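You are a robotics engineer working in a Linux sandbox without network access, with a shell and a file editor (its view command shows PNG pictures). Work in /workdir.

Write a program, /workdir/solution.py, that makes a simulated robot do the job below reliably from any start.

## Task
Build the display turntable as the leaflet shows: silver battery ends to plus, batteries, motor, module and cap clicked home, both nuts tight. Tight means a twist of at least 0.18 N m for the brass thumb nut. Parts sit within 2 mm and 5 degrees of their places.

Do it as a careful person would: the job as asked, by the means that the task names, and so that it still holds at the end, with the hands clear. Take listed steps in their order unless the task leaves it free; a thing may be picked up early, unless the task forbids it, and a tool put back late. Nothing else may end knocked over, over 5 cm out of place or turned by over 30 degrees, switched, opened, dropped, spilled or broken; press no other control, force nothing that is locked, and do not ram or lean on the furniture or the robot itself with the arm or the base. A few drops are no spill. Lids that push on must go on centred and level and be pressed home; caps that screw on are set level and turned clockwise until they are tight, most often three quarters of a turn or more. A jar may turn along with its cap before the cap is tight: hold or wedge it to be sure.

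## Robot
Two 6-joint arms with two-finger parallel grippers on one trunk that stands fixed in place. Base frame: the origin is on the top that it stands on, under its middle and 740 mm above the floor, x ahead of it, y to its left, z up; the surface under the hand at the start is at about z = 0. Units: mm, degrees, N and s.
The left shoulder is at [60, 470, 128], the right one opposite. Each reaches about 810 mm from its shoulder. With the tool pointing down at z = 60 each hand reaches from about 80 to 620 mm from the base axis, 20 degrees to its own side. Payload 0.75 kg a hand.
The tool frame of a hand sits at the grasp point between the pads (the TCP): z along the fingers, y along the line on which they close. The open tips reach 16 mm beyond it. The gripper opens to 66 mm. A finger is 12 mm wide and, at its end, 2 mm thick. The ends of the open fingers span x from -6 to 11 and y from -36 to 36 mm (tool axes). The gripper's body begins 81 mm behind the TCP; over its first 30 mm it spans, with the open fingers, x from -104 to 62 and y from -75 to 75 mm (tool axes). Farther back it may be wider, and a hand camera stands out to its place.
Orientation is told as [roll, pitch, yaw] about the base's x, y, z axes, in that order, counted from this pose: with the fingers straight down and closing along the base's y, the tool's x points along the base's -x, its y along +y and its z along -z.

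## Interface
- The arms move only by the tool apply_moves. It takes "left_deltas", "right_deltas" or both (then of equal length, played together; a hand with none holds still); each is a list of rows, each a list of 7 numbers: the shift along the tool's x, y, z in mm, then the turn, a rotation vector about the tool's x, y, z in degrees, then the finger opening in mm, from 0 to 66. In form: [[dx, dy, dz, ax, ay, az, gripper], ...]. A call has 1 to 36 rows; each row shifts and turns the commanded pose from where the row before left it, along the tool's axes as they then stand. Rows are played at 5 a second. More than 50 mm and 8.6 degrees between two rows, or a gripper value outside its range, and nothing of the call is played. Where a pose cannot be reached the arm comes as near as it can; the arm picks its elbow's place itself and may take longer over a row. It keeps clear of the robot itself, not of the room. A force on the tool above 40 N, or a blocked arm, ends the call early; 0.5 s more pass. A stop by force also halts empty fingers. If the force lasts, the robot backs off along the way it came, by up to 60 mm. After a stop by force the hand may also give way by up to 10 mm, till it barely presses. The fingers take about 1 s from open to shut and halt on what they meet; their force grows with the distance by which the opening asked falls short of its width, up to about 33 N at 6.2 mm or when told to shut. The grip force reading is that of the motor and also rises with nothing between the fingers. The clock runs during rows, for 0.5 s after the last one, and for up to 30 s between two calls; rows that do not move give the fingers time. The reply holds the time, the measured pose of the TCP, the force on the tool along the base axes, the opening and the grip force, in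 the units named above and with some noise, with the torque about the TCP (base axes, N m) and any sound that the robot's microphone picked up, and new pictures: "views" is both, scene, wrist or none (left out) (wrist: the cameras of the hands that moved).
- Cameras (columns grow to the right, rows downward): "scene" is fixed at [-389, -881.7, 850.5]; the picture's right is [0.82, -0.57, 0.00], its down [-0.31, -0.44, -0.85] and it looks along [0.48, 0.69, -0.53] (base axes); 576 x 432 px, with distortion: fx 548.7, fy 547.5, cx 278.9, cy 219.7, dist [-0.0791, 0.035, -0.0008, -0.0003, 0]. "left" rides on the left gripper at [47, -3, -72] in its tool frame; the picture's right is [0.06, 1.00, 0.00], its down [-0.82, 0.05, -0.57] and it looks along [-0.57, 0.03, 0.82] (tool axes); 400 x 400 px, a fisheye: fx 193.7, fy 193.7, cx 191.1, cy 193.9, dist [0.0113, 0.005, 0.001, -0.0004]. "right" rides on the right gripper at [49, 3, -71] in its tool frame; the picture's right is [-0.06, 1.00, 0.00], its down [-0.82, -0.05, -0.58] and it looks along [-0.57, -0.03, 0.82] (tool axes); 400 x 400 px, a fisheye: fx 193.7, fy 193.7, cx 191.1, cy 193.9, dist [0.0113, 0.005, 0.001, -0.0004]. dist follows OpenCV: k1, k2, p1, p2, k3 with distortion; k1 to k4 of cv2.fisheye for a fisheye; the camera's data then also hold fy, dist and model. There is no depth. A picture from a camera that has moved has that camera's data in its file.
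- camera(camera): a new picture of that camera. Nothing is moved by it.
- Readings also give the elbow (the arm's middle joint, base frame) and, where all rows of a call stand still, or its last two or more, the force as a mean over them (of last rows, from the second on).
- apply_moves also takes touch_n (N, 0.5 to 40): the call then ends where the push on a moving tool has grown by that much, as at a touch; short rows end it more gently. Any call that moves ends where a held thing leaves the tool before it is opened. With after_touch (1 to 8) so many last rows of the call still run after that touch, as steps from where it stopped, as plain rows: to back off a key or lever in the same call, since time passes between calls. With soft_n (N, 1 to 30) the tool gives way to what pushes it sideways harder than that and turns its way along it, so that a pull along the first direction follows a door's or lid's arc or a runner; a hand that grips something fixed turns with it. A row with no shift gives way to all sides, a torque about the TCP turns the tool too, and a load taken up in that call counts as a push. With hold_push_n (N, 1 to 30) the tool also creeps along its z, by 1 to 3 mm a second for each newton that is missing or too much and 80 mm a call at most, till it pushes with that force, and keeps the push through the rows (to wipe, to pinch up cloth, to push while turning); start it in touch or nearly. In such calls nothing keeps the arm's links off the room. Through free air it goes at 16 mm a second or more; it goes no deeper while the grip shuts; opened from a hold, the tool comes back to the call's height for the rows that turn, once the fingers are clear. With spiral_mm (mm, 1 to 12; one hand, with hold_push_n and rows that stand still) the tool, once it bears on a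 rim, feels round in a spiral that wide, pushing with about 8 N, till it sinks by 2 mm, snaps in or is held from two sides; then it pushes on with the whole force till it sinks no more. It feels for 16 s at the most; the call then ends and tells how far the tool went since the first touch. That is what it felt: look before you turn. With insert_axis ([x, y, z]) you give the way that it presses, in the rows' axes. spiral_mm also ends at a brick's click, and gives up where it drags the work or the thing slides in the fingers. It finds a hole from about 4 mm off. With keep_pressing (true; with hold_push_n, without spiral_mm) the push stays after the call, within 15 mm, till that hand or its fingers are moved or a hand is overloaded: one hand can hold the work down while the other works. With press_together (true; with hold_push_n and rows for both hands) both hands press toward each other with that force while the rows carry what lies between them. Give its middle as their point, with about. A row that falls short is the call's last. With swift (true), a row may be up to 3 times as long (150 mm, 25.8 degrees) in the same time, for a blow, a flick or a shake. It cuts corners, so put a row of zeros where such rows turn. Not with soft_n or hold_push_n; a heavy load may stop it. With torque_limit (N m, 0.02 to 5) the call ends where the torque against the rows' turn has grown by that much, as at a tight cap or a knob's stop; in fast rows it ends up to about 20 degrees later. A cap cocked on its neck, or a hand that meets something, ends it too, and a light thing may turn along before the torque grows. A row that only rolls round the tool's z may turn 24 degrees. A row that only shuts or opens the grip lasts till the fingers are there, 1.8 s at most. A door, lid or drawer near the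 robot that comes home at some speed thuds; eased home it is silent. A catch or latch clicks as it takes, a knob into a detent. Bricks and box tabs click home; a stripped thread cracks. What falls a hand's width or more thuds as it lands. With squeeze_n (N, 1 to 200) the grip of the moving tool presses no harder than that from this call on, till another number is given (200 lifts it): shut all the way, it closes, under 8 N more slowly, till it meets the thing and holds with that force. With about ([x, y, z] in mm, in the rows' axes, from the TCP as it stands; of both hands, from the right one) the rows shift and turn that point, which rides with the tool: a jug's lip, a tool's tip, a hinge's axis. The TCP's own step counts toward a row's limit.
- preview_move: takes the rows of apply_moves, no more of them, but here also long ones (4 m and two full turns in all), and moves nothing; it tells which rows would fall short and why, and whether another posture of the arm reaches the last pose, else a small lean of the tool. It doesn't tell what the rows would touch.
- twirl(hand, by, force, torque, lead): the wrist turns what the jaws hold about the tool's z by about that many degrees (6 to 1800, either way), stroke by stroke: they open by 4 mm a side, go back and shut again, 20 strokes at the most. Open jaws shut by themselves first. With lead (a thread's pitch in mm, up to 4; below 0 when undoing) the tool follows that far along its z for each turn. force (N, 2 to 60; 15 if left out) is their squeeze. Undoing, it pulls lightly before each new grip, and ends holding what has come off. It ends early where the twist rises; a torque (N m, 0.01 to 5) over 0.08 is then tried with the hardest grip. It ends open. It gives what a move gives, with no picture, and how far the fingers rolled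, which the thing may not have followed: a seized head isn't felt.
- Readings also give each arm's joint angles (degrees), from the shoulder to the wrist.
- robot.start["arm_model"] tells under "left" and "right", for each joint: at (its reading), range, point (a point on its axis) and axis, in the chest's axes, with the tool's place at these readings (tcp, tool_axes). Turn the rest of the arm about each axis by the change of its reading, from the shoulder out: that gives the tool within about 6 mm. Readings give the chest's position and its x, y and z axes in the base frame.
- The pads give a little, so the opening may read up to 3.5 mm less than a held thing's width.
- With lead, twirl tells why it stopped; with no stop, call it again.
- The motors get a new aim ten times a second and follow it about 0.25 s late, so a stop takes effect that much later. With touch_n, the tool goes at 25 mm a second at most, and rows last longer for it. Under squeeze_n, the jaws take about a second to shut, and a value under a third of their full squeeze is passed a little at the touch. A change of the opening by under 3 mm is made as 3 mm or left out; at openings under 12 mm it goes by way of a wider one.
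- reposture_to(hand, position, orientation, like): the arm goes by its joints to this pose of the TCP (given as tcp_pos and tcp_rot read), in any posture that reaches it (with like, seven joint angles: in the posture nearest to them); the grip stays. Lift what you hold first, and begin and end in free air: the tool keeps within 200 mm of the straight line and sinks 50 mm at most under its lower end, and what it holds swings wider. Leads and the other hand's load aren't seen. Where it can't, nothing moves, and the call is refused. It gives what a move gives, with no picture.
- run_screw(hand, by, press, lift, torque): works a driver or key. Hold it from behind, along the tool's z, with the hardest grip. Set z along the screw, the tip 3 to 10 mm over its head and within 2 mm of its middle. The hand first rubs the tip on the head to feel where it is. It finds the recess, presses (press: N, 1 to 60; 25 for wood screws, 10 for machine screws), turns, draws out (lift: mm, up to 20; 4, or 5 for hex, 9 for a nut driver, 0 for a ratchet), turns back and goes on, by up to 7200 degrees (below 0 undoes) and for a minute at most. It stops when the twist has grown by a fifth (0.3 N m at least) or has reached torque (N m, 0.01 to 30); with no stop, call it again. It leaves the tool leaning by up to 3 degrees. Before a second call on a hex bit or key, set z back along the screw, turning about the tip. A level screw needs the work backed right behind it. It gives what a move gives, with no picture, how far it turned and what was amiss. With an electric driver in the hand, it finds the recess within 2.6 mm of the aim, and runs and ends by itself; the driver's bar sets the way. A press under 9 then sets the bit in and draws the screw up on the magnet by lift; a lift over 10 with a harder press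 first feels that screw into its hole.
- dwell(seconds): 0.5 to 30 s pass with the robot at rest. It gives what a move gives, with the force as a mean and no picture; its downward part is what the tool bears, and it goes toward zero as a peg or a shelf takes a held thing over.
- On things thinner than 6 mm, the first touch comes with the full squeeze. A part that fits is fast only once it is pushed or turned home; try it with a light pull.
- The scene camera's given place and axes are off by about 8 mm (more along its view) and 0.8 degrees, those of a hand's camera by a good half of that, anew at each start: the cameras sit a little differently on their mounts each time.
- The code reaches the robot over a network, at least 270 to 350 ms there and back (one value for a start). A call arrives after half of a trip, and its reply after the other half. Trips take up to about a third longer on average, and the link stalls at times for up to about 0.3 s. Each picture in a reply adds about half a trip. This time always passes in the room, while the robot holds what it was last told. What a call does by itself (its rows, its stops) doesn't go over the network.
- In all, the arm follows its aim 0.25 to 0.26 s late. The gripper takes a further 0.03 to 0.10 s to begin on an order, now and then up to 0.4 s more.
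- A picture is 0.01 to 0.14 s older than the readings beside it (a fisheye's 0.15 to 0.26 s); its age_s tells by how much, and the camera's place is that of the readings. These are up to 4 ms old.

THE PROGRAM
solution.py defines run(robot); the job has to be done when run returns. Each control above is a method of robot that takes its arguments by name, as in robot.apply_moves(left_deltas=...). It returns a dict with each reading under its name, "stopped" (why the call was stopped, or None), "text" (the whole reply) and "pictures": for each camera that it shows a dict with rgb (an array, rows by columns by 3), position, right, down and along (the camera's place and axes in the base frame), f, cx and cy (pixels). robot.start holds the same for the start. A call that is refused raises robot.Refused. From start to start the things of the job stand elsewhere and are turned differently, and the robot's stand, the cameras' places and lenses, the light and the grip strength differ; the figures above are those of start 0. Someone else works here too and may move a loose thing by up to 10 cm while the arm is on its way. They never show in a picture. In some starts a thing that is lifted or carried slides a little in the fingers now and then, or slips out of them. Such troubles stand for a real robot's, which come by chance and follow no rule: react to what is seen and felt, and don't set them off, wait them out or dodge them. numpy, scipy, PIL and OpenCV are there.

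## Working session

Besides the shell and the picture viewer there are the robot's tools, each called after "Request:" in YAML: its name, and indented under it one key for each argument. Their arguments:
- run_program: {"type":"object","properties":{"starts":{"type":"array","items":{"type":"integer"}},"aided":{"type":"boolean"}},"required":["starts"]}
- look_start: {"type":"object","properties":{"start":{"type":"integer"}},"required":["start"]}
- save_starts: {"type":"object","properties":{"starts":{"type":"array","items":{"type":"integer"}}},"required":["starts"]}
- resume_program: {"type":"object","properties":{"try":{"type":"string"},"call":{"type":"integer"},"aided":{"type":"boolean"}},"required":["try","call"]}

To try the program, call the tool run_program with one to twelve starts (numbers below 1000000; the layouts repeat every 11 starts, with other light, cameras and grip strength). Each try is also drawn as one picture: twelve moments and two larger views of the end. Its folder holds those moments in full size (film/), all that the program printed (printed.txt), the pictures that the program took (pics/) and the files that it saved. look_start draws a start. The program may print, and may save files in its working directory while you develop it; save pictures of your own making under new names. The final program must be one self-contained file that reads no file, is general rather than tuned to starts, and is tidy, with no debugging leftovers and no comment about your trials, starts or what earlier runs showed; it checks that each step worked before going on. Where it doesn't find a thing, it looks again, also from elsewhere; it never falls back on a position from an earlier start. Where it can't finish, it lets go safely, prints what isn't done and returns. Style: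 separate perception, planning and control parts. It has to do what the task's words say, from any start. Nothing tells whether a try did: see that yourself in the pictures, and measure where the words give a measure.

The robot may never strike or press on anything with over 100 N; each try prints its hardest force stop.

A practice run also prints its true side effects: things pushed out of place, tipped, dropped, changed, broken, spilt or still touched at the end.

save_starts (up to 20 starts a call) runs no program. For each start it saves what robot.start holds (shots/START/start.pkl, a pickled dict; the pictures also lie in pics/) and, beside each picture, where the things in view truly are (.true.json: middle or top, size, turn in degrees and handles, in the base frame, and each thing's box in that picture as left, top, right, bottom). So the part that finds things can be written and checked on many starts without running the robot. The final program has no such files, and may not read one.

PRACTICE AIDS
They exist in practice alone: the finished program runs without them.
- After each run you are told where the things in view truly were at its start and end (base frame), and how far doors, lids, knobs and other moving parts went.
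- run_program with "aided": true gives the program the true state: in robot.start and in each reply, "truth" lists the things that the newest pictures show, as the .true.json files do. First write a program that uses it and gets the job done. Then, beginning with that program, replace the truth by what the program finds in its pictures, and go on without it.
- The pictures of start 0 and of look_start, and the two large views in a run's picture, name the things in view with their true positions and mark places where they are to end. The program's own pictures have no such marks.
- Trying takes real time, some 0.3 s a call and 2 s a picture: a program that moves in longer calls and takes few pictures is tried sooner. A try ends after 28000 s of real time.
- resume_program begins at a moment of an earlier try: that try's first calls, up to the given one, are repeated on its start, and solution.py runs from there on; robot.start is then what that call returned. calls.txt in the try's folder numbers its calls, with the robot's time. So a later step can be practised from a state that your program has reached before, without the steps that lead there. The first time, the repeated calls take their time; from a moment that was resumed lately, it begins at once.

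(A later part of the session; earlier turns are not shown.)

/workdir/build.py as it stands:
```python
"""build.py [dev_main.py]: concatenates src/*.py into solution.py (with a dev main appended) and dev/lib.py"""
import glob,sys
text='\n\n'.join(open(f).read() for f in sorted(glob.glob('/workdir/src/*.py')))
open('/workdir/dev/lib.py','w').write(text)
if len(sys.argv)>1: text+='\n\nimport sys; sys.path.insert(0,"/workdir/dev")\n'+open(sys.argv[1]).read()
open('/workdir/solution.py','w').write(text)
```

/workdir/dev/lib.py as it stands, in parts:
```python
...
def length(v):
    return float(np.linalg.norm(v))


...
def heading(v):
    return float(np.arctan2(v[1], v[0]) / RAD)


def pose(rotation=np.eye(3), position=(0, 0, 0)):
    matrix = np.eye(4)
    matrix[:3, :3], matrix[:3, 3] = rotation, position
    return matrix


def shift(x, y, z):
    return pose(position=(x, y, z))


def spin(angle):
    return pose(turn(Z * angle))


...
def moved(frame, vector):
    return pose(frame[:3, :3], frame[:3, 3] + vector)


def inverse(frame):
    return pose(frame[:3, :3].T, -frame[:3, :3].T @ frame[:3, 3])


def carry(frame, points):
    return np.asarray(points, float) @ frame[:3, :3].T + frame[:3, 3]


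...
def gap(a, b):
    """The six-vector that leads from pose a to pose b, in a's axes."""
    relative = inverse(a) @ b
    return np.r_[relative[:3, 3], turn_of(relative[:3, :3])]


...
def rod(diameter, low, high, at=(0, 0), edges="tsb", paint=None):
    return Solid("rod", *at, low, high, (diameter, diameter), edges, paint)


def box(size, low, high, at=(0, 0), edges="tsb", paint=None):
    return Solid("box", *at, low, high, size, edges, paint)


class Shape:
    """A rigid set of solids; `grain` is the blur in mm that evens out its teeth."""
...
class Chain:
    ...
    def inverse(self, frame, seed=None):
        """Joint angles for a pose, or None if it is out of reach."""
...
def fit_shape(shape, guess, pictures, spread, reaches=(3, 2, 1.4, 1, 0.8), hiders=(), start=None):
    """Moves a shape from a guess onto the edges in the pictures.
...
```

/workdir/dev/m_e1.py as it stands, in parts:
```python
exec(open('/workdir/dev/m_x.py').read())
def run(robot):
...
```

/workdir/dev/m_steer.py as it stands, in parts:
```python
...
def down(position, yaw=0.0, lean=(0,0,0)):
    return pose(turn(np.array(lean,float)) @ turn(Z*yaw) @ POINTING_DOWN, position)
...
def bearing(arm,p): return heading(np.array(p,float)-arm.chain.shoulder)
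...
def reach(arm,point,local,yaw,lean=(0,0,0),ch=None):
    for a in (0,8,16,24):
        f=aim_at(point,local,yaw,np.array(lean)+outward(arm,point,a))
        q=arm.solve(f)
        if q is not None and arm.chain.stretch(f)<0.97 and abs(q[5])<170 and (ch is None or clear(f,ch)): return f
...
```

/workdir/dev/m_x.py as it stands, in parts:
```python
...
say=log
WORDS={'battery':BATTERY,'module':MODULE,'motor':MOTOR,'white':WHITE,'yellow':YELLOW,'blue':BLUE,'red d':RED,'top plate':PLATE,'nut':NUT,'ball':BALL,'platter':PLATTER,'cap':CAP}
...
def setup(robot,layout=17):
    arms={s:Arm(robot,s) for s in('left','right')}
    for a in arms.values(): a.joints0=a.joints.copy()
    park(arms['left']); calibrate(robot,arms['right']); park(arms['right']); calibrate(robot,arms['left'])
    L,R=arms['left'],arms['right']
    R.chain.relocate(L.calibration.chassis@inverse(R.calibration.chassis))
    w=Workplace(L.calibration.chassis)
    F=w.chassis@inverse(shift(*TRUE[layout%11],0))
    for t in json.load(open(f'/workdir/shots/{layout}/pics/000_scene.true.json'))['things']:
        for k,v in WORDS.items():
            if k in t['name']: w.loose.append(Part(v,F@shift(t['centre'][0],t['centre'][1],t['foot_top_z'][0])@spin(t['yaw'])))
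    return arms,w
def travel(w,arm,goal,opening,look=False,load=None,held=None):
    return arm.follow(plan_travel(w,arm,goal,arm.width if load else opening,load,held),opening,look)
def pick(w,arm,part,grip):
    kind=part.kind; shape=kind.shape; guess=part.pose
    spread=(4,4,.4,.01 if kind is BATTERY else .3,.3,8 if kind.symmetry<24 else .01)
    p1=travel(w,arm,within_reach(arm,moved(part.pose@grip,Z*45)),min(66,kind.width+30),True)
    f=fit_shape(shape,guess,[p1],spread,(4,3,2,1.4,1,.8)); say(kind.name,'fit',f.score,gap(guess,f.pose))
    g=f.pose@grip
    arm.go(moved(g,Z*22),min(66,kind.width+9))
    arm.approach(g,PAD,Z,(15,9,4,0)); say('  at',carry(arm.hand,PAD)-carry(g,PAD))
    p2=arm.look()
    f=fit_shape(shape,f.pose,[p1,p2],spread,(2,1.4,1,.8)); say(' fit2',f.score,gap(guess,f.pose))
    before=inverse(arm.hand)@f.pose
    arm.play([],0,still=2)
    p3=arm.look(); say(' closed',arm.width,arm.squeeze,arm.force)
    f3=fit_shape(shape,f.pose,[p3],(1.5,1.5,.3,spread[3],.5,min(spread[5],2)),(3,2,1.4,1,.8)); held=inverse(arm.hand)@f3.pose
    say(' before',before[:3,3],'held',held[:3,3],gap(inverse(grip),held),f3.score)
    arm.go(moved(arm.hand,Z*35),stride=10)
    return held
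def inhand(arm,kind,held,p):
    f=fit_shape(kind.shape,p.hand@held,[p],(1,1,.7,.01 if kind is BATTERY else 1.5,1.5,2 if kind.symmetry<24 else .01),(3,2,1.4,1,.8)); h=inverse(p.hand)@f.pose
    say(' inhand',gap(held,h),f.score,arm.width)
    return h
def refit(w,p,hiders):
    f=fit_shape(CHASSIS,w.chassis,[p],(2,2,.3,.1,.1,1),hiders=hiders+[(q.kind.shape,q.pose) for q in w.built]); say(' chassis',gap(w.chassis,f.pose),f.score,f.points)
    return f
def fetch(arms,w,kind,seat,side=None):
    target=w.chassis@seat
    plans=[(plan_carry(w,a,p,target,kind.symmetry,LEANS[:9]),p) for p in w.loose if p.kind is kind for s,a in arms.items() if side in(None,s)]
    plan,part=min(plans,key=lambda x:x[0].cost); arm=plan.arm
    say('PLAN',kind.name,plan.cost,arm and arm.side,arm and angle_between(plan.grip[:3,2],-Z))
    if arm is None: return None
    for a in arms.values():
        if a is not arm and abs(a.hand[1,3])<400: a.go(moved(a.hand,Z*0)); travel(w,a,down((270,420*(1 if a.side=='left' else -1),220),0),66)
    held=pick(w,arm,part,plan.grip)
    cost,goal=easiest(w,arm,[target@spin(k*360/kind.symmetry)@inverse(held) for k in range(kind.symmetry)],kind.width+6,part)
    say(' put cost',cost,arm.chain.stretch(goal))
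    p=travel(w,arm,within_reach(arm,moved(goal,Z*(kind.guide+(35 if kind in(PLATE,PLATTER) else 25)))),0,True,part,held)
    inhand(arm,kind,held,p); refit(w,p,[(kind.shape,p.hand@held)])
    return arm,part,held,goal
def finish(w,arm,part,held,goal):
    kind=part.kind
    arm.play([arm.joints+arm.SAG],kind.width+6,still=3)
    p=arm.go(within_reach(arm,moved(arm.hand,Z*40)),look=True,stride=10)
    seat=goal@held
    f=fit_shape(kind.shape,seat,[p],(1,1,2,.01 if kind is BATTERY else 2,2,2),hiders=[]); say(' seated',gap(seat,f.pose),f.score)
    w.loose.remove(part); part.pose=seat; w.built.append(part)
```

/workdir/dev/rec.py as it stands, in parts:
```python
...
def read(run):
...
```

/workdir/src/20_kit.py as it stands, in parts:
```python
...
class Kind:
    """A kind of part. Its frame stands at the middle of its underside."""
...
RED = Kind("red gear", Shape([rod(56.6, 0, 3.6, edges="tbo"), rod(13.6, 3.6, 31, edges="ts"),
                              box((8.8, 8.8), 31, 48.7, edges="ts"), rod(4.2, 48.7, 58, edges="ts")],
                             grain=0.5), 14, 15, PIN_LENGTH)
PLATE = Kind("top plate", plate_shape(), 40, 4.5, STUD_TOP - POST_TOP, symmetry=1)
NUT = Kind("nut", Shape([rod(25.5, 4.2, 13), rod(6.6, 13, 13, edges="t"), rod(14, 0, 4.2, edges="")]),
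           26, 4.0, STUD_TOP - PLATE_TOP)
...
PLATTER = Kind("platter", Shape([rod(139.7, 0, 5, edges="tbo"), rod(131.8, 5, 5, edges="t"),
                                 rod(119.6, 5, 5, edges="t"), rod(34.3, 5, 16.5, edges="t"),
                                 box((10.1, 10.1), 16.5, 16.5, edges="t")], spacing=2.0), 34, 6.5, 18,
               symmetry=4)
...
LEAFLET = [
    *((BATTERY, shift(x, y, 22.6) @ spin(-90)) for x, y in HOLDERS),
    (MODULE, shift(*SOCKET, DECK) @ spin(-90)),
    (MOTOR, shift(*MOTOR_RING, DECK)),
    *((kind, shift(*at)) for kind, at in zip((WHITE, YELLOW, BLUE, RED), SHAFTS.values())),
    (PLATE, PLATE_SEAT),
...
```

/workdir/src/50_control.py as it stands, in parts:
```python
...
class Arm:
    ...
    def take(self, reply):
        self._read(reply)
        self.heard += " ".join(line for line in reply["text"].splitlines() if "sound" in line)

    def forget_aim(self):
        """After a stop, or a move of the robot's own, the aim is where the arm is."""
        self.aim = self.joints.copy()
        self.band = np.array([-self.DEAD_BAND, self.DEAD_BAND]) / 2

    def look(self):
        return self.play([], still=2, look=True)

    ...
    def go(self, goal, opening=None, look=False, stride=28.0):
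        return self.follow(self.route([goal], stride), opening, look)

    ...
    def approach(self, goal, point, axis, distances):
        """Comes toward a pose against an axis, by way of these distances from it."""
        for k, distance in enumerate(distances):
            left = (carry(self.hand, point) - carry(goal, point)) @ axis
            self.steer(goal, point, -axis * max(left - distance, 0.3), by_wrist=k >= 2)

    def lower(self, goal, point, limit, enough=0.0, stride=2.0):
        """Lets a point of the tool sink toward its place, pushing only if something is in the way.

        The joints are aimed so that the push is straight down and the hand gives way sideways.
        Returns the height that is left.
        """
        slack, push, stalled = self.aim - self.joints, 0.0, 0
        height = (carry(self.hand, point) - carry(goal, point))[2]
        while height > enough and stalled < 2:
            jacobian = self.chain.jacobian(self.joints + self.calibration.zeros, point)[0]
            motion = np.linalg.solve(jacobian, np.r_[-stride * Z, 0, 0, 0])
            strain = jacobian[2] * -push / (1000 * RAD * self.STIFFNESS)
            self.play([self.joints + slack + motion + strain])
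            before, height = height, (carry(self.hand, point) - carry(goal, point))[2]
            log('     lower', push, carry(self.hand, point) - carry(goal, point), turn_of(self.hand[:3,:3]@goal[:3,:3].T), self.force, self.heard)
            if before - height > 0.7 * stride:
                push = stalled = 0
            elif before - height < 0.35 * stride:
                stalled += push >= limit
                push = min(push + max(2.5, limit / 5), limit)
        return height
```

Request:
run_program:
  starts: [17]
  aided: true

```text
start 17: the program ran to its end; ended at 611 s after 327 calls; force stops 0; side effects: none; picture: runs/018_start17/film.png
truly, at the start (base frame, mm): white gear middle [205.0, -433.0, 17.0], turned 127.0 degrees; yellow gear middle [234.0, -191.0, 17.0], turned 45.0 degrees; blue gear middle [213.0, -310.0, 17.0], turned -90.0 degrees; red drive gear middle [342.0, -391.0, 39.0], turned -25.0 degrees; clear top plate middle [373.0, 235.0, 18.0], turned -90.0 degrees; steel ball middle [278.0, 359.0, 17.0], turned -75.0 degrees; steel ball middle [168.0, 334.0, 17.0], turned 150.0 degrees; steel ball middle [152.0, -33.0, 7.0], turned 77.0 degrees; black platter middle [368.0, -265.0, 19.0], turned -90.0 degrees; green battery middle [209.0, 267.0, 17.0], turned 175.0 degrees; green battery middle [225.0, 334.0, 17.0], turned 92.0 degrees; brass thumb nut middle [305.0, 97.0, 17.0], turned -41.0 degrees; brass thumb nut middle [200.0, -119.0, 17.0], turned 120.0 degrees; round motor middle [185.0, 88.0, 22.0], turned 16.0 degrees; speed module middle [179.0, 174.0, 19.0], turned 167.0 degrees; silver centre cap middle [457.0, -413.0, 17.0], turned 50.0 degrees
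truly, at the end (base frame, mm): white gear middle [285.0, -80.0, 47.0], turned 179.0 degrees; yellow gear middle [312.0, -94.0, 52.0], turned 41.0 degrees; red drive gear middle [313.0, -40.0, 84.0], turned 15.0 degrees; clear top plate middle [312.0, -40.0, 77.0], turned -90.0 degrees; steel ball middle [152.0, -33.0, 7.0], turned 77.0 degrees; black platter middle [368.0, -265.0, 19.0], turned -90.0 degrees; brass thumb nut middle [305.0, 97.0, 17.0], turned -41.0 degrees; brass thumb nut middle [200.0, -119.0, 17.0], turned 120.0 degrees; speed module middle [240.0, 104.0, 19.0], turned 164.0 degrees; silver centre cap middle [457.0, -413.0, 17.0], turned 50.0 degrees; turntable chassis middle [313.0, -40.0, 47.0], turned -90.0 degrees; turntable project board middle [313.0, -40.0, 7.0], turned -90.0 degrees; turntable leaflet middle [581.0, -27.0, 133.0], turned -89.0 degrees; needle oil bottle middle [275.0, -744.0, 31.0], turned -90.0 degrees; yellow paint bottle middle [331.0, -744.0, 41.0], turned -90.0 degrees; small colour cup middle [389.0, -744.0, 24.0], turned -90.0 degrees
[  0.     0.18   0.03  -0.78  -0.22   0.24   1.28  -0.68  -6.81  -0.07   0.32   0.2  315.45 -41.47  -0.05]
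no reach
[  0.     0.56  -0.68  -2.99  -2.48  -2.06   4.22   3.32   3.73   0.08   0.08   0.13 330.92 -33.48   0.69]
```

```bash
cd /workdir; cat $(ls -d runs/*/ | tail -1)out.txt | cut -c1-170
```

```text
PLAN battery 1.50 left 7.00
battery fit 0.73 [ 0.28  0.35 -0.02 -0.   -0.02 -0.1 ]
  at [-0.88  0.43  1.39]
 fit2 0.71 [ 0.28  0.6  -0.04 -0.   -0.11 -0.28]
 closed 12.90 30.20 [ 1.76 -0.24  3.02]
 before [ 0.42 -1.02 20.86] held [ 0.42  0.   20.67] [ 0.01  0.   -0.31  0.13 -0.33 -0.32] 0.68
 put cost 0.50 0.93
 inhand [-0.09 -0.1   0.08  0.   -0.3   0.53] 0.67 12.90
 chassis [-0.05  0.01 -0.2  -0.05 -0.02 -0.1 ] 0.62 316
  at [-0.69  0.56  9.82]
     lower 0.00 [-0.46  0.01  9.64] [-0.12  0.07  0.01] [ 1.5 -1.7  0.1] 
     lower 5.60 [-0.42 -0.1   8.86] [-0.12 -0.03 -0.01] [0.9 0.3 4.3] 
     lower 5.60 [-0.52  0.09  8.36] [-0.12 -0.03 -0.02] [ 2.4 -0.7  4.6] 
     lower 11.20 [-0.67  0.97  4.13] [ 0.07  0.09 -0.02] [0.2 1.1 8.8] 
     lower 0 [-0.62  0.82  4.16] [-0.02 -0.02 -0.15] [ 5.9 -9.7  4.4] 
     lower 5.60 [-0.49  0.91  4.08] [-0.01 -0.12 -0.17] [ 2.6 -1.3  7.1] 
     lower 11.20 [-0.45  0.95  0.4 ] [-0.11 -0.21 -0.23] [1.2 1.2 7.6] 
     lower 0 [-0.47  0.82  0.15] [-0.09 -0.41 -0.46] [ 5.5 -9.3  5.2] 
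     lower 5.60 [-0.33  0.88  0.08] [-0.19 -0.51 -0.49] [ 2.6 -2.2  8.6] 
     lower 11.20 [-0.43  0.87 -0.32] [-0.19 -0.51 -0.49] [ 1.3  0.4 13.3] 
     lower 16.80 [-0.43  0.76 -0.82] [-0.49 -0.52 -0.42] [ 2.9 -2.2 18.2] 
     lower 22.40 [-0.3   0.24 -4.97] [-0.9  -0.34 -0.34] [ 5.4 -4.2 20. ] 
time_s: 169.8
left_tcp_pos: [333.3, 29.2, 40.7]
left_tcp_rot: [-3.4, 7.3, -87.0]
left_force: [5.4, -4.2, 20.0]
left_torque: [0.22, -0.16, 0.05]
left_gripper_width: 12.9
left_grasp_force: 29.9
left_joint angles: [58.4, 44.6, 0.0, 57.3, -0.5, 86.3, -28.4]
left_elbow: [193.0, 255.1, 300.0]
right_tcp_pos: [268.1, -416.8, 222.2]
right_tcp_rot: [1.4, -0.2, 0.2]
right_force: [0.0, 0.0, -0.6]
right_torque: [0.02, 0.04, -0.01]
right_gripper_width: 66.0
right_grasp_force: 0.1
right_joint angles: [13.1, -27.7, 0.0, 117.6, 1.3, 89.6, 12.9]
right_elbow: [-25.0, -490.1, 421.1]
left joints allow a turn about the tool's z of: [140.0, -200.0]
chest position: [-0.1, -0.1, 127.9]
chest axes: [[1.0, 0.0, 0.0002], [0.0, 1.0, 0.0], [-0.0002, 0.0, 1.0]]
 inhand [ 0.38  0.26  2.92 -0.   -2.29 -0.07] 0.67 12.90
 seated [-1.73 -0.48  2.16  0.    2.83 -0.07] 0.67
PLAN battery 3.47 left 14.00
battery fit 0.70 [-0.49 -0.28 -0.01 -0.   -0.01 -0.15]
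  at [-0.55  0.58 -1.75]
 fit2 0.66 [-0.17  0.04 -0.01 -0.   -0.05 -0.13]
 closed 12.90 29.80 [ 0.26 -1.47  3.31]
 before [ 0.14  1.12 19.19] held [-0.27  0.13 19.29] [-0.05  0.13  1.67  0.17 -0.    0.09] 0.63
 put cost 1.75 0.93
 inhand [-0.13  0.06  0.13  0.    0.25  0.52] 0.59 12.90
 chassis [-0.41  0.08 -0.11  0.03 -0.04 -0.04] 0.61 302
  at [ 0.83 -1.64 10.99]
     lower 0.00 [ 0.92 -1.44 10.79] [ 0.04 -0.31  0.18] [-0.4 -0.4  3.6] 
     lower 5.60 [0.88 0.71 5.59] [0.6  0.01 0.66] [0.  0.4 4.9] 
     lower 0 [0.45 0.61 4.37] [0.6  0.11 0.57] [ 1.2 -3.9  6.1] 
     lower 0 [0.35 0.6  4.07] [0.6  0.11 0.57] [ 2.8 -6.6  7.6] 
     lower 5.60 [-0.4   0.73  1.43] [0.68 0.22 0.79] [-2.1  6.3  6.5] 
     lower 0 [-0.4   0.63  1.23] [0.68 0.22 0.79] [ 0.4 -1.8  6.3] 
     lower 5.60 [-0.42  0.63  0.41] [0.67 0.22 0.98] [ 0.   1.2 10. ] 
     lower 5.60 [-0.32  0.63  0.31] [0.67 0.22 0.98] [ 1.9 -0.7 12.2] 
     lower 11.20 [-0.36  0.44 -1.03] [0.05 0.4  1.18] [ 3.6 -3.  18.5] 
     lower 11.20 [-0.36  0.44 -1.03] [0.05 0.4  1.18] [ 2.8 -2.9 19.6] 
     lower 16.80 [-0.16 -0.25 -5.08] [-0.49  0.96  1.7 ] [ 3.2 -1.6 20.7] 
time_s: 222.4
left_tcp_pos: [296.3, 27.5, 39.9]
left_tcp_rot: [-4.5, 14.8, -86.1]
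left_force: [3.2, -1.6, 20.7]
left_torque: [0.32, -0.12, -0.18]
left_gripper_width: 12.9
left_grasp_force: 29.9
left_joint angles: [62.6, 47.0, 0.0, 54.0, -1.7, 94.5, -22.9]
left_elbow: [180.1, 239.1, 289.2]
right_tcp_pos: [268.1, -416.8, 222.3]
right_tcp_rot: [1.4, -0.2, 0.2]
right_force: [-0.5, 0.7, -0.2]
right_torque: [0.0, -0.03, -0.01]
right_gripper_width: 66.0
right_grasp_force: 0.1
right_joint angles: [13.1, -27.8, 0.0, 117.6, 1.3, 89.6, 12.9]
right_elbow: [-25.0, -490.1, 421.1]
left joints allow a turn about the tool's z of: [150.0, -190.0]
chest position: [-0.1, -0.1, 127.9]
chest axes: [[1.0, 0.0, 0.0002], [0.0, 1.0, 0.0], [-0.0002, 0.0, 1.0]]
 inhand [-0.5   0.03  3.5   0.   -1.09 -1.24] 0.66 12.90
 seated [-0.63 -0.44 -0.18  0.    0.69  0.88] 0.68
PLAN module 1.92 left 7.00
module fit 0.17 [-4.37  4.12 -0.02  0.02  0.01  9.81]
  at [0.07 0.2  1.05]
 fit2 0.16 [-4.64  3.99  0.01 -0.04 -0.02 11.7 ]
 closed 0.00 23.00 [-0.55  0.23  1.76]
 before [ 3.17  0.26 22.01] held [ 4.57 -0.01 20.95] [-1.96 -0.01  0.06 -0.38  0.24  2.67] 0.25
 put cost 0.95 0.95
 inhand [ 0.32 -0.23  0.17  0.93 -0.01  0.43] 0.28 0.00
 chassis [-0.06  0.61 -0.28 -0.06 -0.06 -0.1 ] 0.63 283
  at [0.79 0.4  7.27]
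     lower 0.00 [0.39 1.02 5.88] [0.32 0.15 0.14] [ 3.1 -4.   2.5] 
     lower 0.00 [0.45 1.07 5.25] [0.42 0.25 0.04] [-2.5  2.7  0.9] 
     lower 5.60 [-0.66  2.46  1.87] [0.92 0.56 0.02] [-7.2  7.4  4.1] 
     lower 0 [-0.8   2.57  1.95] [0.92 0.65 0.02] [-7.3  8.4  0.7] 
     lower 5.60 [-0.79  2.81  1.85] [ 1.03  0.65 -0.08] [-6.5  6.5  6.8] 
     lower 11.20 [-0.75  2.87  1.77] [ 0.94  0.55 -0.28] [-1.6  0.  13.6] 
     lower 16.80 [-0.7   2.97  1.69] [ 1.26  0.45 -0.55] [ 1.8 -5.9 21.3] 
     lower 22.40 [-0.67  3.11  1.65] [ 1.48  0.14 -1.01] [-4.6  4.7 24.1] 
     lower 28.00 [-0.61  3.2   1.65] [ 1.89 -0.26 -1.45] [-6.5  5.2 27.7] 
     lower 28 [-0.47  3.39  1.48] [ 1.89 -0.36 -1.45] [-3.   0.9 28.5] 

 inhand [-0.25  0.92  0.51 -0.6   0.3   0.08] 0.51 0.00
 seated [-0.4  -0.24 -1.49  0.41  1.04 -0.1 ] 0.40
PLAN motor 1.18 left 7.00
motor fit 0.60 [-0.12  0.99 -0.25  0.01  0.01  0.  ]
  at [ 0.17 -0.12 -0.08]
 fit2 0.55 [-0.07  0.63 -0.65  0.23  0.06 -0.  ]
 closed 24.80 29.70 [ 1.47 -1.66  4.85]
 before [ 2.56 -0.08 24.72] held [ 2.03  0.15 24.64] [ 0.15 -1.01  0.22  0.44 -0.04  0.06] 0.42
 put cost 1.03 0.92
 inhand [ 0.16  0.15 -0.32  1.36 -0.21  0.  ] 0.40 24.80
 chassis [ 0.12  0.29 -0.12  0.01 -0.1  -0.12] 0.61 364
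  at [-0.42  0.29  7.66]
     lower 0.00 [-0.32  0.3   7.35] [ 0.16 -0.    0.15] [0.2 0.5 2.6] 
     lower 5.60 [-0.07  0.31  4.76] [0.04 0.4  0.12] [-1.1  3.3  6. ] 
     lower 0 [-0.12  0.21  4.83] [0.01 0.53 0.02] [-4.5  8.4  3.1] 
     lower 5.60 [-0.04  0.29  3.37] [-0.15  0.83 -0.11] [-1.1  4.6  7.8] 
     lower 0 [-0.1   0.17  3.34] [-0.27  1.01 -0.22] [ 0.4 -0.4  6.4] 
     lower 5.60 [-0.04  0.28  3.15] [-0.39  1.41 -0.14] [-0.2  0.4 10.1] 
     lower 11.20 [0.1  0.36 0.34] [-0.38  1.85 -0.05] [ 1.9 -2.  11.6] 
     lower 0 [-0.15  0.26  0.41] [-0.4   1.98 -0.35] [-1.8  4.4  6.1] 
     lower 5.60 [-0.07  0.31  0.42] [-0.43  2.33 -0.34] [-3.1  8.6  7.4] 
     lower 11.20 [0.06 0.35 0.37] [-0.43  2.55 -0.23] [-1.3  4.3 14.5] 
     lower 16.80 [0.06 0.46 0.32] [-0.5   2.81 -0.24] [-2.2  2.6 18.1] 
     lower 22.40 [0.11 0.45 0.33] [-0.71  3.25 -0.25] [ 1.8 -4.  26.2] 
     lower 28.00 [0.09 0.42 0.28] [-0.88  3.56 -0.16] [-1.3  0.2 29.5] 
     lower 28 [0.09 0.42 0.28] [-0.88  3.56 -0.16] [ 0.5 -4.7 28.8] 

 inhand [ 0.28 -0.69 -0.45 -0.52 -0.41  0.  ] 0.33 24.40
 seated [ 0.34  1.04  0.67  2.09 -0.91  0.02] 0.51
PLAN white gear 0.33 right 0.00
white gear fit 0.71 [1.   1.56 0.26 0.04 0.15 0.  ]
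  at [ 0.32  0.04 -0.76]
 fit2 0.63 [ 0.97  1.29  0.01  0.18  0.31 -0.  ]
 closed 11.90 29.50 [-0.62 -0.84  2.72]
 before [ 1.36  0.12 20.89] held [ 0.64  0.13 20.66] [-0.32 -0.81  0.84 -0.06 -0.09 -0.32] 0.51
 put cost 0.47 0.78
 inhand [ 0.77  1.06  0.96 -0.3   0.13  0.  ] 0.69 11.90
 chassis [-0.53  0.14 -0.03  0.04  0.03 -0.08] 0.66 271
  at [-0.07  0.56 17.25]
     lower 0.00 [ 0.03  0.56 16.35] [0.04 0.07 0.07] [0.7 0.7 3. ] 
     lower 0.00 [ 0.12  0.86 15.35] [0.04 0.07 0.07] [0.9 0.3 2. ] 
     lower 0.00 [ 0.1   0.73 14.35] [-0.05  0.12  0.07] [-0.5  0.7  2.6] 
     lower 0.00 [-0.11  0.92 13.05] [-0.05  0.12  0.08] [-0.1  0.6  3.4] 
     lower 0.00 [-0.11  0.92 11.75] [-0.05  0.12  0.08] [-0.3  0.   1.7] 
     lower 0.00 [-0.01  0.62 10.55] [-0.05  0.12  0.08] [ 0.6 -0.6  4.2] 
     lower 0.00 [-0.12  0.81  8.85] [-0.05  0.12  0.08] [0.3 0.2 2.7] 
     lower 0 [0.07 0.71 7.05] [-0.05  0.12  0.09] [0.  0.1 3.4] 
     lower 0 [-0.14  0.81  4.95] [-0.04  0.12  0.09] [-0.8  0.4  3. ] 
     lower 0 [-0.14  0.94  2.55] [0.04 0.08 0.1 ] [0.6 0.4 1.6] 
     lower 0 [-0.35  0.83  0.66] [0.05 0.08 0.1 ] [1.5 0.8 6.5] 
     lower 0 [-0.35  0.83  0.66] [0.05 0.08 0.1 ] [0.6 0.6 6.6] 
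     lower 2.50 [-0.27  0.92  0.66] [ 0.26 -0.15  0.11] [-1.1 -2.   8.9] 
     lower 5.00 [-0.27  0.92  0.66] [ 0.26 -0.15  0.11] [-0.6 -2.  11.3] 
     lower 6 [-0.27  0.92  0.56] [ 0.26 -0.15  0.11] [ 1.1  1.3 14.3] 
     lower 6 [-0.27  0.92  0.56] [ 0.26 -0.15  0.11] [ 1.2  0.8 14. ] 

 inhand [0.58 0.78 0.71 0.52 0.05 0.  ] 0.66 11.90
 seated [ 0.29 -0.09  1.23 -0.16 -0.01  0.  ] 0.76
PLAN yellow gear 0.33 right 0.00
yellow gear fit 0.78 [-0.26  0.87  0.02 -0.02 -0.12  0.  ]
  at [-0.21 -0.75 -0.39]
 fit2 0.72 [-0.24  0.82 -0.28  0.05 -0.41  0.  ]
 closed 11.90 29.60 [-1.01 -0.42  4.08]
 before [ 0.44  0.15 21.31] held [ 0.2   0.06 21.02] [ 1.24  0.39  0.48 -0.06 -1.08 -0.1 ] 0.57
 put cost 0.38 0.79
 inhand [-1.3  -0.11  1.47  0.12  0.02 -0.  ] 0.65 11.90
 chassis [-0.42 -0.31  0.15  0.01 -0.03  0.02] 0.63 253
  at [ 0.17 -1.47 16.38]
     lower 0.00 [ 0.69 -0.8  15.58] [-0.28  0.18  0.05] [-0.7  0.1  3.1] 
     lower 0.00 [ 0.57 -0.26 15.17] [-0.14  0.22 -0.05] [-2.  -1.9  1.2] 
     lower 2.50 [ 0.36  0.52 14.76] [ 0.08  0.21 -0.05] [0.6 0.8 7.1] 
     lower 5.00 [0.   0.43 9.66] [ 0.13  0.3  -0.14] [0.2 0.6 2. ] 
     lower 0 [-0.27  0.37  7.66] [ 0.01  0.48 -0.14] [-3.3 -4.6 -0.2] 
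     lower 0 [-0.06  0.61  7.06] [ 0.1   0.44 -0.14] [-0.5 -0.9  2.8] 
     lower 2.50 [-0.12  0.6   4.46] [ 0.36  0.29 -0.22] [1.1 0.2 2.8] 
     lower 0 [-0.54  0.57  2.05] [ 0.59  0.28 -0.32] [0.6 0.2 2.2] 
     lower 0 [-0.63  0.7   0.36] [ 0.68  0.24 -0.31] [0.  0.9 2.3] 
     lower 0 [-0.51  0.74  0.16] [ 0.76  0.19 -0.31] [-0.8 -0.3  6.7] 
     lower 2.50 [-0.48  0.8   0.06] [ 0.94  0.09 -0.4 ] [ 0.9  0.7 10.4] 
     lower 5.00 [-0.47  0.94  0.06] [ 1.03  0.04 -0.4 ] [-1.   0.  11.9] 
     lower 6 [-0.44  0.9  -0.04] [ 1.2  -0.06 -0.4 ] [ 0.1  1.  13.7] 
     lower 6 [-0.42  1.04 -0.04] [ 1.29 -0.1  -0.4 ] [-0.8 -0.1 11.9] 

 inhand [-0.24 -0.84 -0.13 -2.15  0.13  0.  ] 0.56 11.90
 seated [-0.33 -0.31  1.25 -1.41 -0.39  0.  ] 0.69
PLAN blue gear 0.33 right 0.00
blue gear fit 0.74 [-0.2  -1.36 -0.15 -0.09 -0.07 -0.  ]
  at [-0.48  0.25  0.12]
 fit2 0.73 [-0.29 -1.49 -0.32 -0.11 -0.07 -0.  ]
 closed 12.50 29.50 [-0.82  0.23  3.88]
 before [ 1.2  -0.41 21.59] held [ 1.31  0.34 21.21] [-0.37 -0.1   0.29 -0.22 -0.15  0.06] 0.57
 put cost 0.46 0.83
 inhand [-0.46  0.88 -1.27  0.48 -0.09  0.  ] 0.66 12.50
 chassis [-0.57  0.12 -0.01 -0.    0.03 -0.02] 0.61 289
  at [-0.22 -0.13 17.81]
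     lower 0.00 [-0.13  0.07 15.51] [-0.34 -0.38 -0.02] [0.3 0.  2.8] 
     lower 0 [-0.43  0.17 14.91] [-0.34 -0.38 -0.02] [1.4 0.6 6.5] 
     lower 2.50 [-0.96 -0.28 10.02] [-0.43 -0.33 -0.01] [1.6 0.6 2.8] 
     lower 0 [-0.78 -0.31  7.82] [-0.51 -0.28 -0.01] [0.3 1.  3. ] 
     lower 0 [-0.8  -0.02  5.82] [-0.51 -0.28 -0.01] [0.4 1.6 2.3] 
     lower 0 [-0.7  -0.02  3.52] [-0.51 -0.28 -0.  ] [ 0.  -0.5  2.2] 
     lower 0 [-0.62  0.28  1.52] [-0.51 -0.28  0.  ] [-0.4  0.1  3.2] 
     lower 0 [-0.72  0.08  0.62] [-0.51 -0.28  0.  ] [1.  0.8 6.9] 
     lower 0 [-0.72  0.08  0.62] [-0.51 -0.28  0.  ] [-1.8 -3.1  6.3] 
     lower 2.50 [-0.7   0.21  0.62] [-0.42 -0.33  0.01] [ 2.8  2.5 11. ] 
     lower 5.00 [-0.69  0.14  0.42] [-0.34 -0.38  0.01] [ 0.6  0.6 14.1] 
     lower 6 [-0.55  0.11  0.41] [-0.16 -0.47  0.01] [-0.5 -2.  13.2] 
     lower 6 [-0.69  0.23  0.51] [-0.11 -0.39 -0.09] [-1.4 -1.8 11.7] 

 inhand [-0.3   0.67 -0.83  0.13 -1.02  0.  ] 0.51 12.50
 seated [-0.46  0.05 -1.4  -0.15 -0.82 -0.  ] 0.68
PLAN red gear 0.00 right 0.00
red gear fit 0.53 [-1.8  -1.15  0.22  0.01  0.06  0.  ]
  at [ 0.54  1.03 -0.  ]
 fit2 0.53 [-1.94 -1.26  0.41 -0.02  0.03 -0.  ]
 closed 12.90 29.90 [0.92 0.81 4.67]
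 before [ 2.3  -0.79 30.61] held [ 2.72  0.12 30.41] [-0.95 -0.78  0.59 -0.24 -0.17 -0.3 ] 0.54
 put cost 0.00 0.87
 inhand [ 0.27  0.34 -0.25  0.16 -0.33 -0.  ] 0.54 12.90
 chassis [-0.31  0.07  0.05 -0.01  0.05  0.09] 0.63 271
  at [ 0.39  0.27 18.12]
     lower 0.00 [ 0.31  0.62 16.82] [-0.04  0.07 -0.06] [0.4 0.3 5.3] 
     lower 0.00 [-0.42 -0.05 13.82] [-0.12  0.12  0.05] [-0.1  1.1  2.3] 
     lower 0 [-0.48  0.04 10.62] [0.05 0.02 0.06] [0.2 1.3 3.2] 
     lower 0 [-0.66 -0.02  8.41] [ 0.14 -0.02  0.07] [-0.3  0.3  2.2] 
     lower 0 [-0.67  0.07  6.31] [ 0.14 -0.02  0.07] [ 1.1 -0.5  2.3] 
     lower 0 [-0.77 -0.03  4.21] [ 0.14 -0.02  0.08] [0.3 1.1 3.2] 
     lower 0 [-0.68 -0.44  1.81] [ 0.14 -0.02  0.08] [2.5 3.  6.7] 
     lower 0 [-0.66 -0.39  1.71] [ 0.23 -0.07  0.09] [4.7 4.5 7.6] 
     lower 2.50 [-0.68 -0.35  1.7 ] [ 0.49 -0.21  0.09] [ 2.9  4.5 10.4] 
     lower 5.00 [-0.66 -0.32  1.69] [ 0.93 -0.45  0.3 ] [-1.  -1.7  9.6] 
     lower 6 [-0.63 -0.29  1.68] [ 1.37 -0.69  0.31] [ 2.6  4.6 14. ] 
     lower 6 [-0.61 -0.24  1.67] [ 1.46 -0.73  0.42] [ 2.6  3.5 14.2] 

 inhand [ 0.42  0.6  -0.66  0.06  0.22 -0.  ] 0.56 12.90
 seated [ 0.21  0.61 -0.26 -0.08 -0.52 -1.25] 0.52
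PLAN top plate 1.14 left 7.00
top plate fit 0.65 [-0.81 -0.13  0.78  0.28  0.05  0.04]
  at [-0.52 -0.17 -0.89]
 fit2 0.64 [-0.81 -0.14  0.55  0.32  0.01 -0.  ]
 closed 39.30 30.00 [-0.88  1.1   5.41]
 before [ 2.23  0.62 20.34] held [ 2.04 -0.07 20.5 ] [ 0.47  0.19  0.82 -0.26 -0.35 -0.11] 0.60
 put cost 0.79 0.94
 inhand [-0.01  0.05 -0.05  0.05 -0.04 -0.14] 0.62 39.30
 chassis [0. 0. 0. 0. 0. 0.] 0.00 0
  at [ 0.73 -0.49 18.85]
     lower 0.00 [ 0.71 -0.26 16.73] [-0.07 -0.3   0.11] [ 6.2 -9.4 -1. ] 
     lower 0 [ 0.6  -0.07 13.23] [-0.07 -0.3   0.07] [  7.4 -14.4   0.2] 
     lower 0 [ 0.51  0.18 10.95] [-0.16 -0.35  0.04] [  6.9 -14.    0.5] 
     lower 0 [0.28 0.5  7.83] [-0.07 -0.3   0.01] [  6.8 -13.3  -0.6] 
     lower 0 [0.39 0.36 4.85] [-0.16 -0.35  0.08] [  6.4 -12.8   0.3] 
     lower 0 [ 0.49 -0.42  5.17] [-0.38 -0.37  0.06] [  6.8 -11.3  -0.5] 
     lower 2.50 [-0.07  0.18  1.74] [-0.35 -0.23  0.02] [  6.1 -10.4  -0.4] 
     lower 0 [-0.28  0.51  1.72] [-0.27 -0.18  0.03] [ 1.  -1.4 -2.9] 
     lower 2.50 [-0.36  0.03  1.06] [-0.44 -0.29  0.  ] [  5.6 -12.9   4.1] 
     lower 5.00 [-0.32  0.16  0.9 ] [-0.6  -0.4  -0.02] [  6.2 -13.3   4.1] 
     lower 6 [-0.29  0.19  0.95] [-0.77 -0.51 -0.04] [  6.1 -11.5   5.3] 
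     lower 6 [-0.29  0.19  0.95] [-0.77 -0.51 -0.04] [  5.6 -11.3   4.8] 

 inhand [-0.11  0.07 -0.1  -0.29  0.72 -0.18] 0.53 39.30
 seated [ 0.   -0.82  0.84  0.31  0.13  0.  ] 0.60
```

```bash
cd /workdir/dev; cat > t24.py <<'E'
from tools import *
import sys,collections
L=rec.read(sys.argv[1])
known=('time_s','left_','right_','chest','left joints','right joints','pictures','truth')
for e in L:
    r=e['reply']
    if r and 'text' in r and e['n']:
        x=[l for l in r['text'].splitlines() if not l.startswith(known)]
        if x: print(e['n'],r.get('time_s'),x[:3],[k for k in r if not k.startswith(known) and k not in('stopped','text')],r['stopped'])
E
python3 t24.py 018 | cut -c1-300 | head -30; ls ../runs/018_start17/pics | grep png | tr '\n' ' '
```

```text
49 163.6 ['heard: snap'] ['heard'] None
81 217.4 ['heard: snap'] ['heard'] None
142 320.8 ['heard: snap'] ['heard'] None
000_left.png 000_right.png 000_scene.png 002_right.png 004_right.png 005_right.png 007_right.png 011_right.png 012_right.png 014_right.png 016_right.png 017_right.png 019_right.png 022_left.png 024_left.png 025_left.png 027_left.png 030_left.png 031_left.png 033_left.png 035_left.png 036_left.png 040_left.png 047_left.png 049_left.png 054_left.png 075_left.png 078_left.png 079_left.png 086_left.png 089_left.png 091_left.png 111_left.png 114_left.png 115_left.png 122_left.png 124_left.png 126_left.png 145_left.png 147_left.png 148_left.png 155_left.png 157_left.png 159_left.png 182_left.png 184_left.png 188_right.png 194_right.png 196_right.png 198_right.png 223_right.png 225_right.png 226_right.png 233_right.png 235_right.png 237_right.png 259_right.png 261_right.png 262_right.png 269_right.png 271_right.png 273_right.png 294_right.png 296_right.png 297_right.png 304_right.png 306_right.png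 308_right.png 328_right.png 330_right.png 333_left.png 340_left.png 342_left.png 344_left.png 368_left.png 370_left.png 
```

```bash
cd /workdir
python3 - <<'E'
p='/workdir/src/50_control.py'; s=open(p).read()
s=s.replace('''        self.heard += " ".join(line for line in reply["text"].splitlines() if "sound" in line)''','''        self.heard += str(reply.get("heard") or "")''')
s=s.replace("while height > enough and stalled < 2:",'while height > enough and stalled < 2 and "snap" not in self.heard:')
open(p,'w').write(s)
p='/workdir/dev/m_x.py'; s=open(p).read()
s=s.replace('''    f=fit_shape(shape,guess,[p1],spread,(4,3,2,1.4,1,.8)); say(kind.name,'fit',f.score,gap(guess,f.pose))
''','''    T=[w.F@shift(t['centre'][0],t['centre'][1],t['foot_top_z'][0])@spin(t['yaw']) for t in arm.reply.get('truth',[]) if any(k in t['name'] and v is kind for k,v in WORDS.items())]
    T=sorted((t for t in T if t[2,3]<15),key=lambda t:length(t[:3,3]-guess[:3,3]))
    if T and length(T[0][:3,3]-guess[:3,3])>8: part.pose=T[0]; say('MOVED'); return None
    f=fit_shape(shape,guess,[p1],spread,(4,3,2,1.4,1,.8)); say(kind.name,'fit',f.score,gap(guess,f.pose))
''').replace("    return arms,w\n","    w.F=F\n    return arms,w\n").replace('''    held=pick(w,arm,part,plan.grip)
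''','''    held=pick(w,arm,part,plan.grip)
    if held is None: return fetch(arms,w,kind,seat,side)
''').replace("    cost,goal=easiest","    w.last=arm\n    cost,goal=easiest")
s+='''
import pickle,io
class Pk(pickle.Pickler):
    def persistent_id(s,o):
        if isinstance(o,Kind): return ('kind',o.name)
        if isinstance(o,Rec): return ('robot',)
        if isinstance(o,type) and o.__name__ in globals() and globals()[o.__name__] is o and o is not Rec and o.__module__==Kind.__module__: return ('class',o.__name__)
    def reducer_override(s,o):
        if type(o).__module__==Kind.__module__ and not isinstance(o,type) and hasattr(o,'__dict__'): return object.__new__,(type(o),),{k:v for k,v in o.__dict__.items() if k not in('_slopes',)}|({'_slopes':{}} if isinstance(o,Picture) else {})
        return NotImplemented
def save(robot,tag,state):
    with open(f'state_{tag}.pkl','wb') as f: Pk(f).dump(state)
    say('SAVED',tag,'call',robot.n)
def load(robot,run,tag):
    class U(pickle.Unpickler):
        def persistent_load(s,i): return robot if i[0]=='robot' else globals()[i[1]] if i[0]=='class' else [k for k in WORDS.values() if k.name==i[1]][0]
    return U(open(glob.glob(f'/workdir/runs/{run}*/state_{tag}.pkl')[0],'rb')).load()
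def other(reply): return [l for l in reply['text'].splitlines() if not l.startswith(('time_s','left_','right_','chest','left joints','right joints','pictures','truth'))]
'''
open(p,'w').write(s)
E
cat > dev/m_e2.py <<'E'
exec(open('/workdir/dev/m_x.py').read())
def step(robot,arms,w,kind,seat):
    if kind is PLATTER:
        red=[p for p in w.built if p.kind is RED][0]; arm=arms['right']; c=w.chassis[:3,3]+Z*102
        for a in arms.values():
            if a is not arm: travel(w,a,down((270,420,220),0),66)
        ps=[travel(w,arm,reach(arm,c,(10,0,45),bearing(arm,c)+y),66,True) for y in(0,60)]
        top=Shape([box((8.8,8.8),31,48.7,edges='ts'),rod(4.2,48.7,58,edges='ts')])
        fs=[fit_shape(top,red.pose@spin(a),ps,(1,1,1,.3,.3,10),(2,1.4,1,.8)) for a in range(0,90,15)]
        say([(round(f.score,2),round(heading(f.pose[:3,0])%90,1)) for f in fs],[t['yaw'] for t in arm.reply['truth'] if 'red d' in t['name']])
        f=max(fs,key=lambda f:f.score); seat=seat@spin(heading((inverse(w.chassis)@f.pose)[:3,0]))
    r=fetch(arms,w,kind,seat)
    if r is None: return
    arm,part,held,goal=r; point=held[:3,3]; g=kind.guide
    if kind is PLATE: arm.approach(goal,point,Z,(48,45,42,36,30))
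    elif kind is PLATTER: arm.approach(goal,point,Z,(42,36))
    else: arm.go(moved(goal,Z*(g+18)))
    arm.approach(goal,point,Z,(g+12,g+8,g+5,g+3,g+1.5)); say('  at',carry(arm.hand,point)-carry(goal,point))
    arm.heard=''
    h=arm.lower(goal,point,28 if kind.clicks else 3,-3 if kind.clicks or kind is NUT else -1)
    inhand(arm,kind,held,arm.look())
    if kind is NUT:
        save(robot,'nut',(arms,w,arm,part,held,goal))
        for i in range(4):
            r=robot.twirl(hand=arm.side,by=720,force=15,torque=0.22,lead=1.0); arm.take(r); arm.forget_aim()
            say(other(r),carry(arm.hand,point)-carry(goal,point),arm.width,r['time_s'])
            if r['stopped']: break
    finish(w,arm,part,held,goal)
    refit(w,arm.look(),[])
def run(robot):
    robot=Rec(robot); arms,w=setup(robot)
    for i,(kind,seat) in enumerate(LEAFLET):
        save(robot,i,(arms,w))
        step(robot,arms,w,kind,seat)
E
python3 build.py dev/m_e2.py
```

```text
(no output)
```

Request:
run_program:
  starts: [17]
  aided: true

```text
start 17: the program crashed; ended at 711 s after 345 calls; force stops 0; side effects: turntable nut0 is still touched; picture: runs/019_start17/film.png
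truly, at the start (base frame, mm): white gear middle [205.0, -433.0, 17.0], turned 127.0 degrees; yellow gear middle [234.0, -191.0, 17.0], turned 45.0 degrees; blue gear middle [213.0, -310.0, 17.0], turned -90.0 degrees; red drive gear middle [342.0, -391.0, 39.0], turned -25.0 degrees; clear top plate middle [373.0, 235.0, 18.0], turned -90.0 degrees; steel ball middle [278.0, 359.0, 17.0], turned -75.0 degrees; steel ball middle [168.0, 334.0, 17.0], turned 150.0 degrees; steel ball middle [152.0, -33.0, 7.0], turned 77.0 degrees; black platter middle [368.0, -265.0, 19.0], turned -90.0 degrees; green battery middle [209.0, 267.0, 17.0], turned 175.0 degrees; green battery middle [225.0, 334.0, 17.0], turned 92.0 degrees; brass thumb nut middle [305.0, 97.0, 17.0], turned -41.0 degrees; brass thumb nut middle [200.0, -119.0, 17.0], turned 120.0 degrees; round motor middle [185.0, 88.0, 22.0], turned 16.0 degrees; speed module middle [179.0, 174.0, 19.0], turned 167.0 degrees; silver centre cap middle [457.0, -413.0, 17.0], turned 50.0 degrees
truly, at the end (base frame, mm): white gear middle [285.0, -80.0, 47.0], turned -177.0 degrees; yellow gear middle [312.0, -95.0, 52.0], turned 44.0 degrees; red drive gear middle [313.0, -40.0, 84.0], turned 15.0 degrees; clear top plate middle [314.0, -39.0, 77.0], turned -90.0 degrees; steel ball middle [152.0, -33.0, 7.0], turned 77.0 degrees; black platter middle [368.0, -265.0, 19.0], turned -90.0 degrees; brass thumb nut middle [255.0, 38.0, 85.0], turned 166.0 degrees; brass thumb nut middle [200.0, -119.0, 17.0], turned 120.0 degrees; round motor middle [248.0, 2.0, 33.0], turned 28.0 degrees; silver centre cap middle [457.0, -413.0, 17.0], turned 50.0 degrees; turntable chassis middle [313.0, -40.0, 47.0], turned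 -90.0 degrees; turntable project board middle [313.0, -40.0, 7.0], turned -90.0 degrees; turntable leaflet middle [581.0, -27.0, 133.0], turned -89.0 degrees; needle oil bottle middle [275.0, -744.0, 31.0], turned -90.0 degrees; yellow paint bottle middle [331.0, -744.0, 41.0], turned -90.0 degrees; small colour cup middle [389.0, -744.0, 24.0], turned -90.0 degrees
[  0.     0.15   0.05  -0.77  -0.21   0.16   1.48  -0.71  -6.64  -0.08   0.28   0.2  315.39 -41.46   0.  ]
no reach
[  0.     0.55  -0.68  -3.02  -2.49  -1.91   4.21   3.39   3.75   0.1    0.08   0.13 331.03 -33.4    0.83]
Traceback (most recent call last):
  File "solution.py", line 1189, in run
    step(robot,arms,w,kind,seat)
    ~~~~^^^^^^^^^^^^^^^^^^^^^^^^
  File "solution.py", line 1183, in step
    finish(w,arm,part,held,goal)
    ~~~~~~^^^^^^^^^^^^^^^^^^^^^^
  File "<string>", line 66, in finish
  File "solution.py", line 1096, in go
    return self.follow(self.route([goal], stride), opening, look)
                       ~~~~~~~~~~^^^^^^^^^^^^^^^^
  File "solution.py", line 1079, in route
    raise OutOfReach(f"the {self.side} arm cannot reach {stop[:3, 3].round()}")
<run_path>.OutOfReach: the left arm cannot reach [267.  43. 129.]
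```

```bash
cd /workdir; f=$(ls -d runs/*/ | tail -1)out.txt; sed -n '/PLAN module/,/PLAN motor/p' $f | cut -c1-150; sed -n '/SAVED 9/,$p' $f | grep -v "fit\|before\|lower 0 " | cut -c1-420
```

```text
PLAN module 1.90 left 7.00
module fit 0.72 [-0.72 -0.46 -0.17 -0.01  0.03 -0.25]
  at [ 1.02 -0.4   0.87]
 fit2 0.71 [-0.58 -0.49 -0.31 -0.    0.12 -0.03]
 closed 17.20 29.70 [ 0.35 -1.19  5.96]
 before [ 1.66 -0.04 22.19] held [ 2.    0.05 21.59] [ 0.68  0.05 -0.26 -0.3   0.43 -0.59] 0.67
 put cost 0.73 0.94
 inhand [-0.14 -0.19 -0.43 -0.26  1.71 -0.2 ] 0.72 17.20
 chassis [-0.23  0.35 -0.44  0.01 -0.04 -0.02] 0.66 324
  at [-0.02  1.25  8.22]
     lower 0.00 [0.18 1.15 8.02] [0.1  0.19 0.12] [-1.1  2.5  1.1] 
     lower 5.60 [0.03 1.29 5.19] [0.19 0.29 0.1 ] [ 2.6 -4.3  8.7] 
     lower 0 [-0.14 -0.21  5.65] [-0.12  0.47  0.18] [ 1.3 -2.8  4.1] 
     lower 5.60 [-0.04 -0.2   5.55] [-0.12  0.47  0.18] [-0.1 -1.   9.5] 
     lower 11.20 [-0.14  0.11  4.93] [0.18 0.49 0.1 ] [-5.6  6.6 11.5] 
     lower 16.80 [-0.04  0.52  4.68] [0.59 0.22 0.05] [-4.3  4.5 17.2] 
     lower 22.40 [ 0.13  1.87 -0.18] [ 1.1  -0.04 -0.04] [-1.5 -1.  19. ] snap
 inhand [ 0.25  0.22 -0.42  0.8   0.44  1.01] 0.70 17.20
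 seated [-0.65 -0.06 -1.59  1.09  1.57  0.9 ] 0.73
 chassis [-0.07 -0.38 -0.27 -0.12 -0.03  0.07] 0.63 230
SAVED 3 call 105
PLAN motor 1.18 left 7.00
SAVED 9 call 317
PLAN nut 0.04 left 0.00
  at [ 0.64 -0.2   1.53]
 closed 24.40 29.90 [ 1.67 -1.06  4.81]
 put cost 0.00 0.83
 inhand [-0.15  0.19 -0.01  0.71  0.61 -0.  ] 0.65 24.40
 chassis [ 1.64 -0.87  0.03  0.01 -0.    1.05] 0.59 57
  at [-0.22  0.24 14.12]
     lower 0.00 [-0.11  0.1  13.04] [-0.08 -0.21 -0.06] [ 1.4 -0.8  2.7] 
     lower 0.00 [-0.22 -0.01 11.23] [-0.08 -0.21 -0.07] [-0.2 -1.   2.3] 
     lower 2.50 [ 0.06 -0.17  6.42] [ 0.05 -0.23 -0.11] [-1.9  4.5  7.7] 
     lower 3 [-0.04 -0.18  6.42] [ 0.05 -0.23 -0.11] [-1.2  4.5  6.2] 
     lower 3 [-0.04 -0.18  6.42] [ 0.05 -0.23 -0.11] [-1.1  4.9  7.7] 
 inhand [-0.23  0.2  -0.02  0.79  0.93  0.  ] 0.72 24.40
SAVED nut call 343
['fingers rolled: 193.0', 'strokes: 4', 'stopped: the grip shut on nothing'] [-5.29  1.75 -3.76] 32.30 709.00
```

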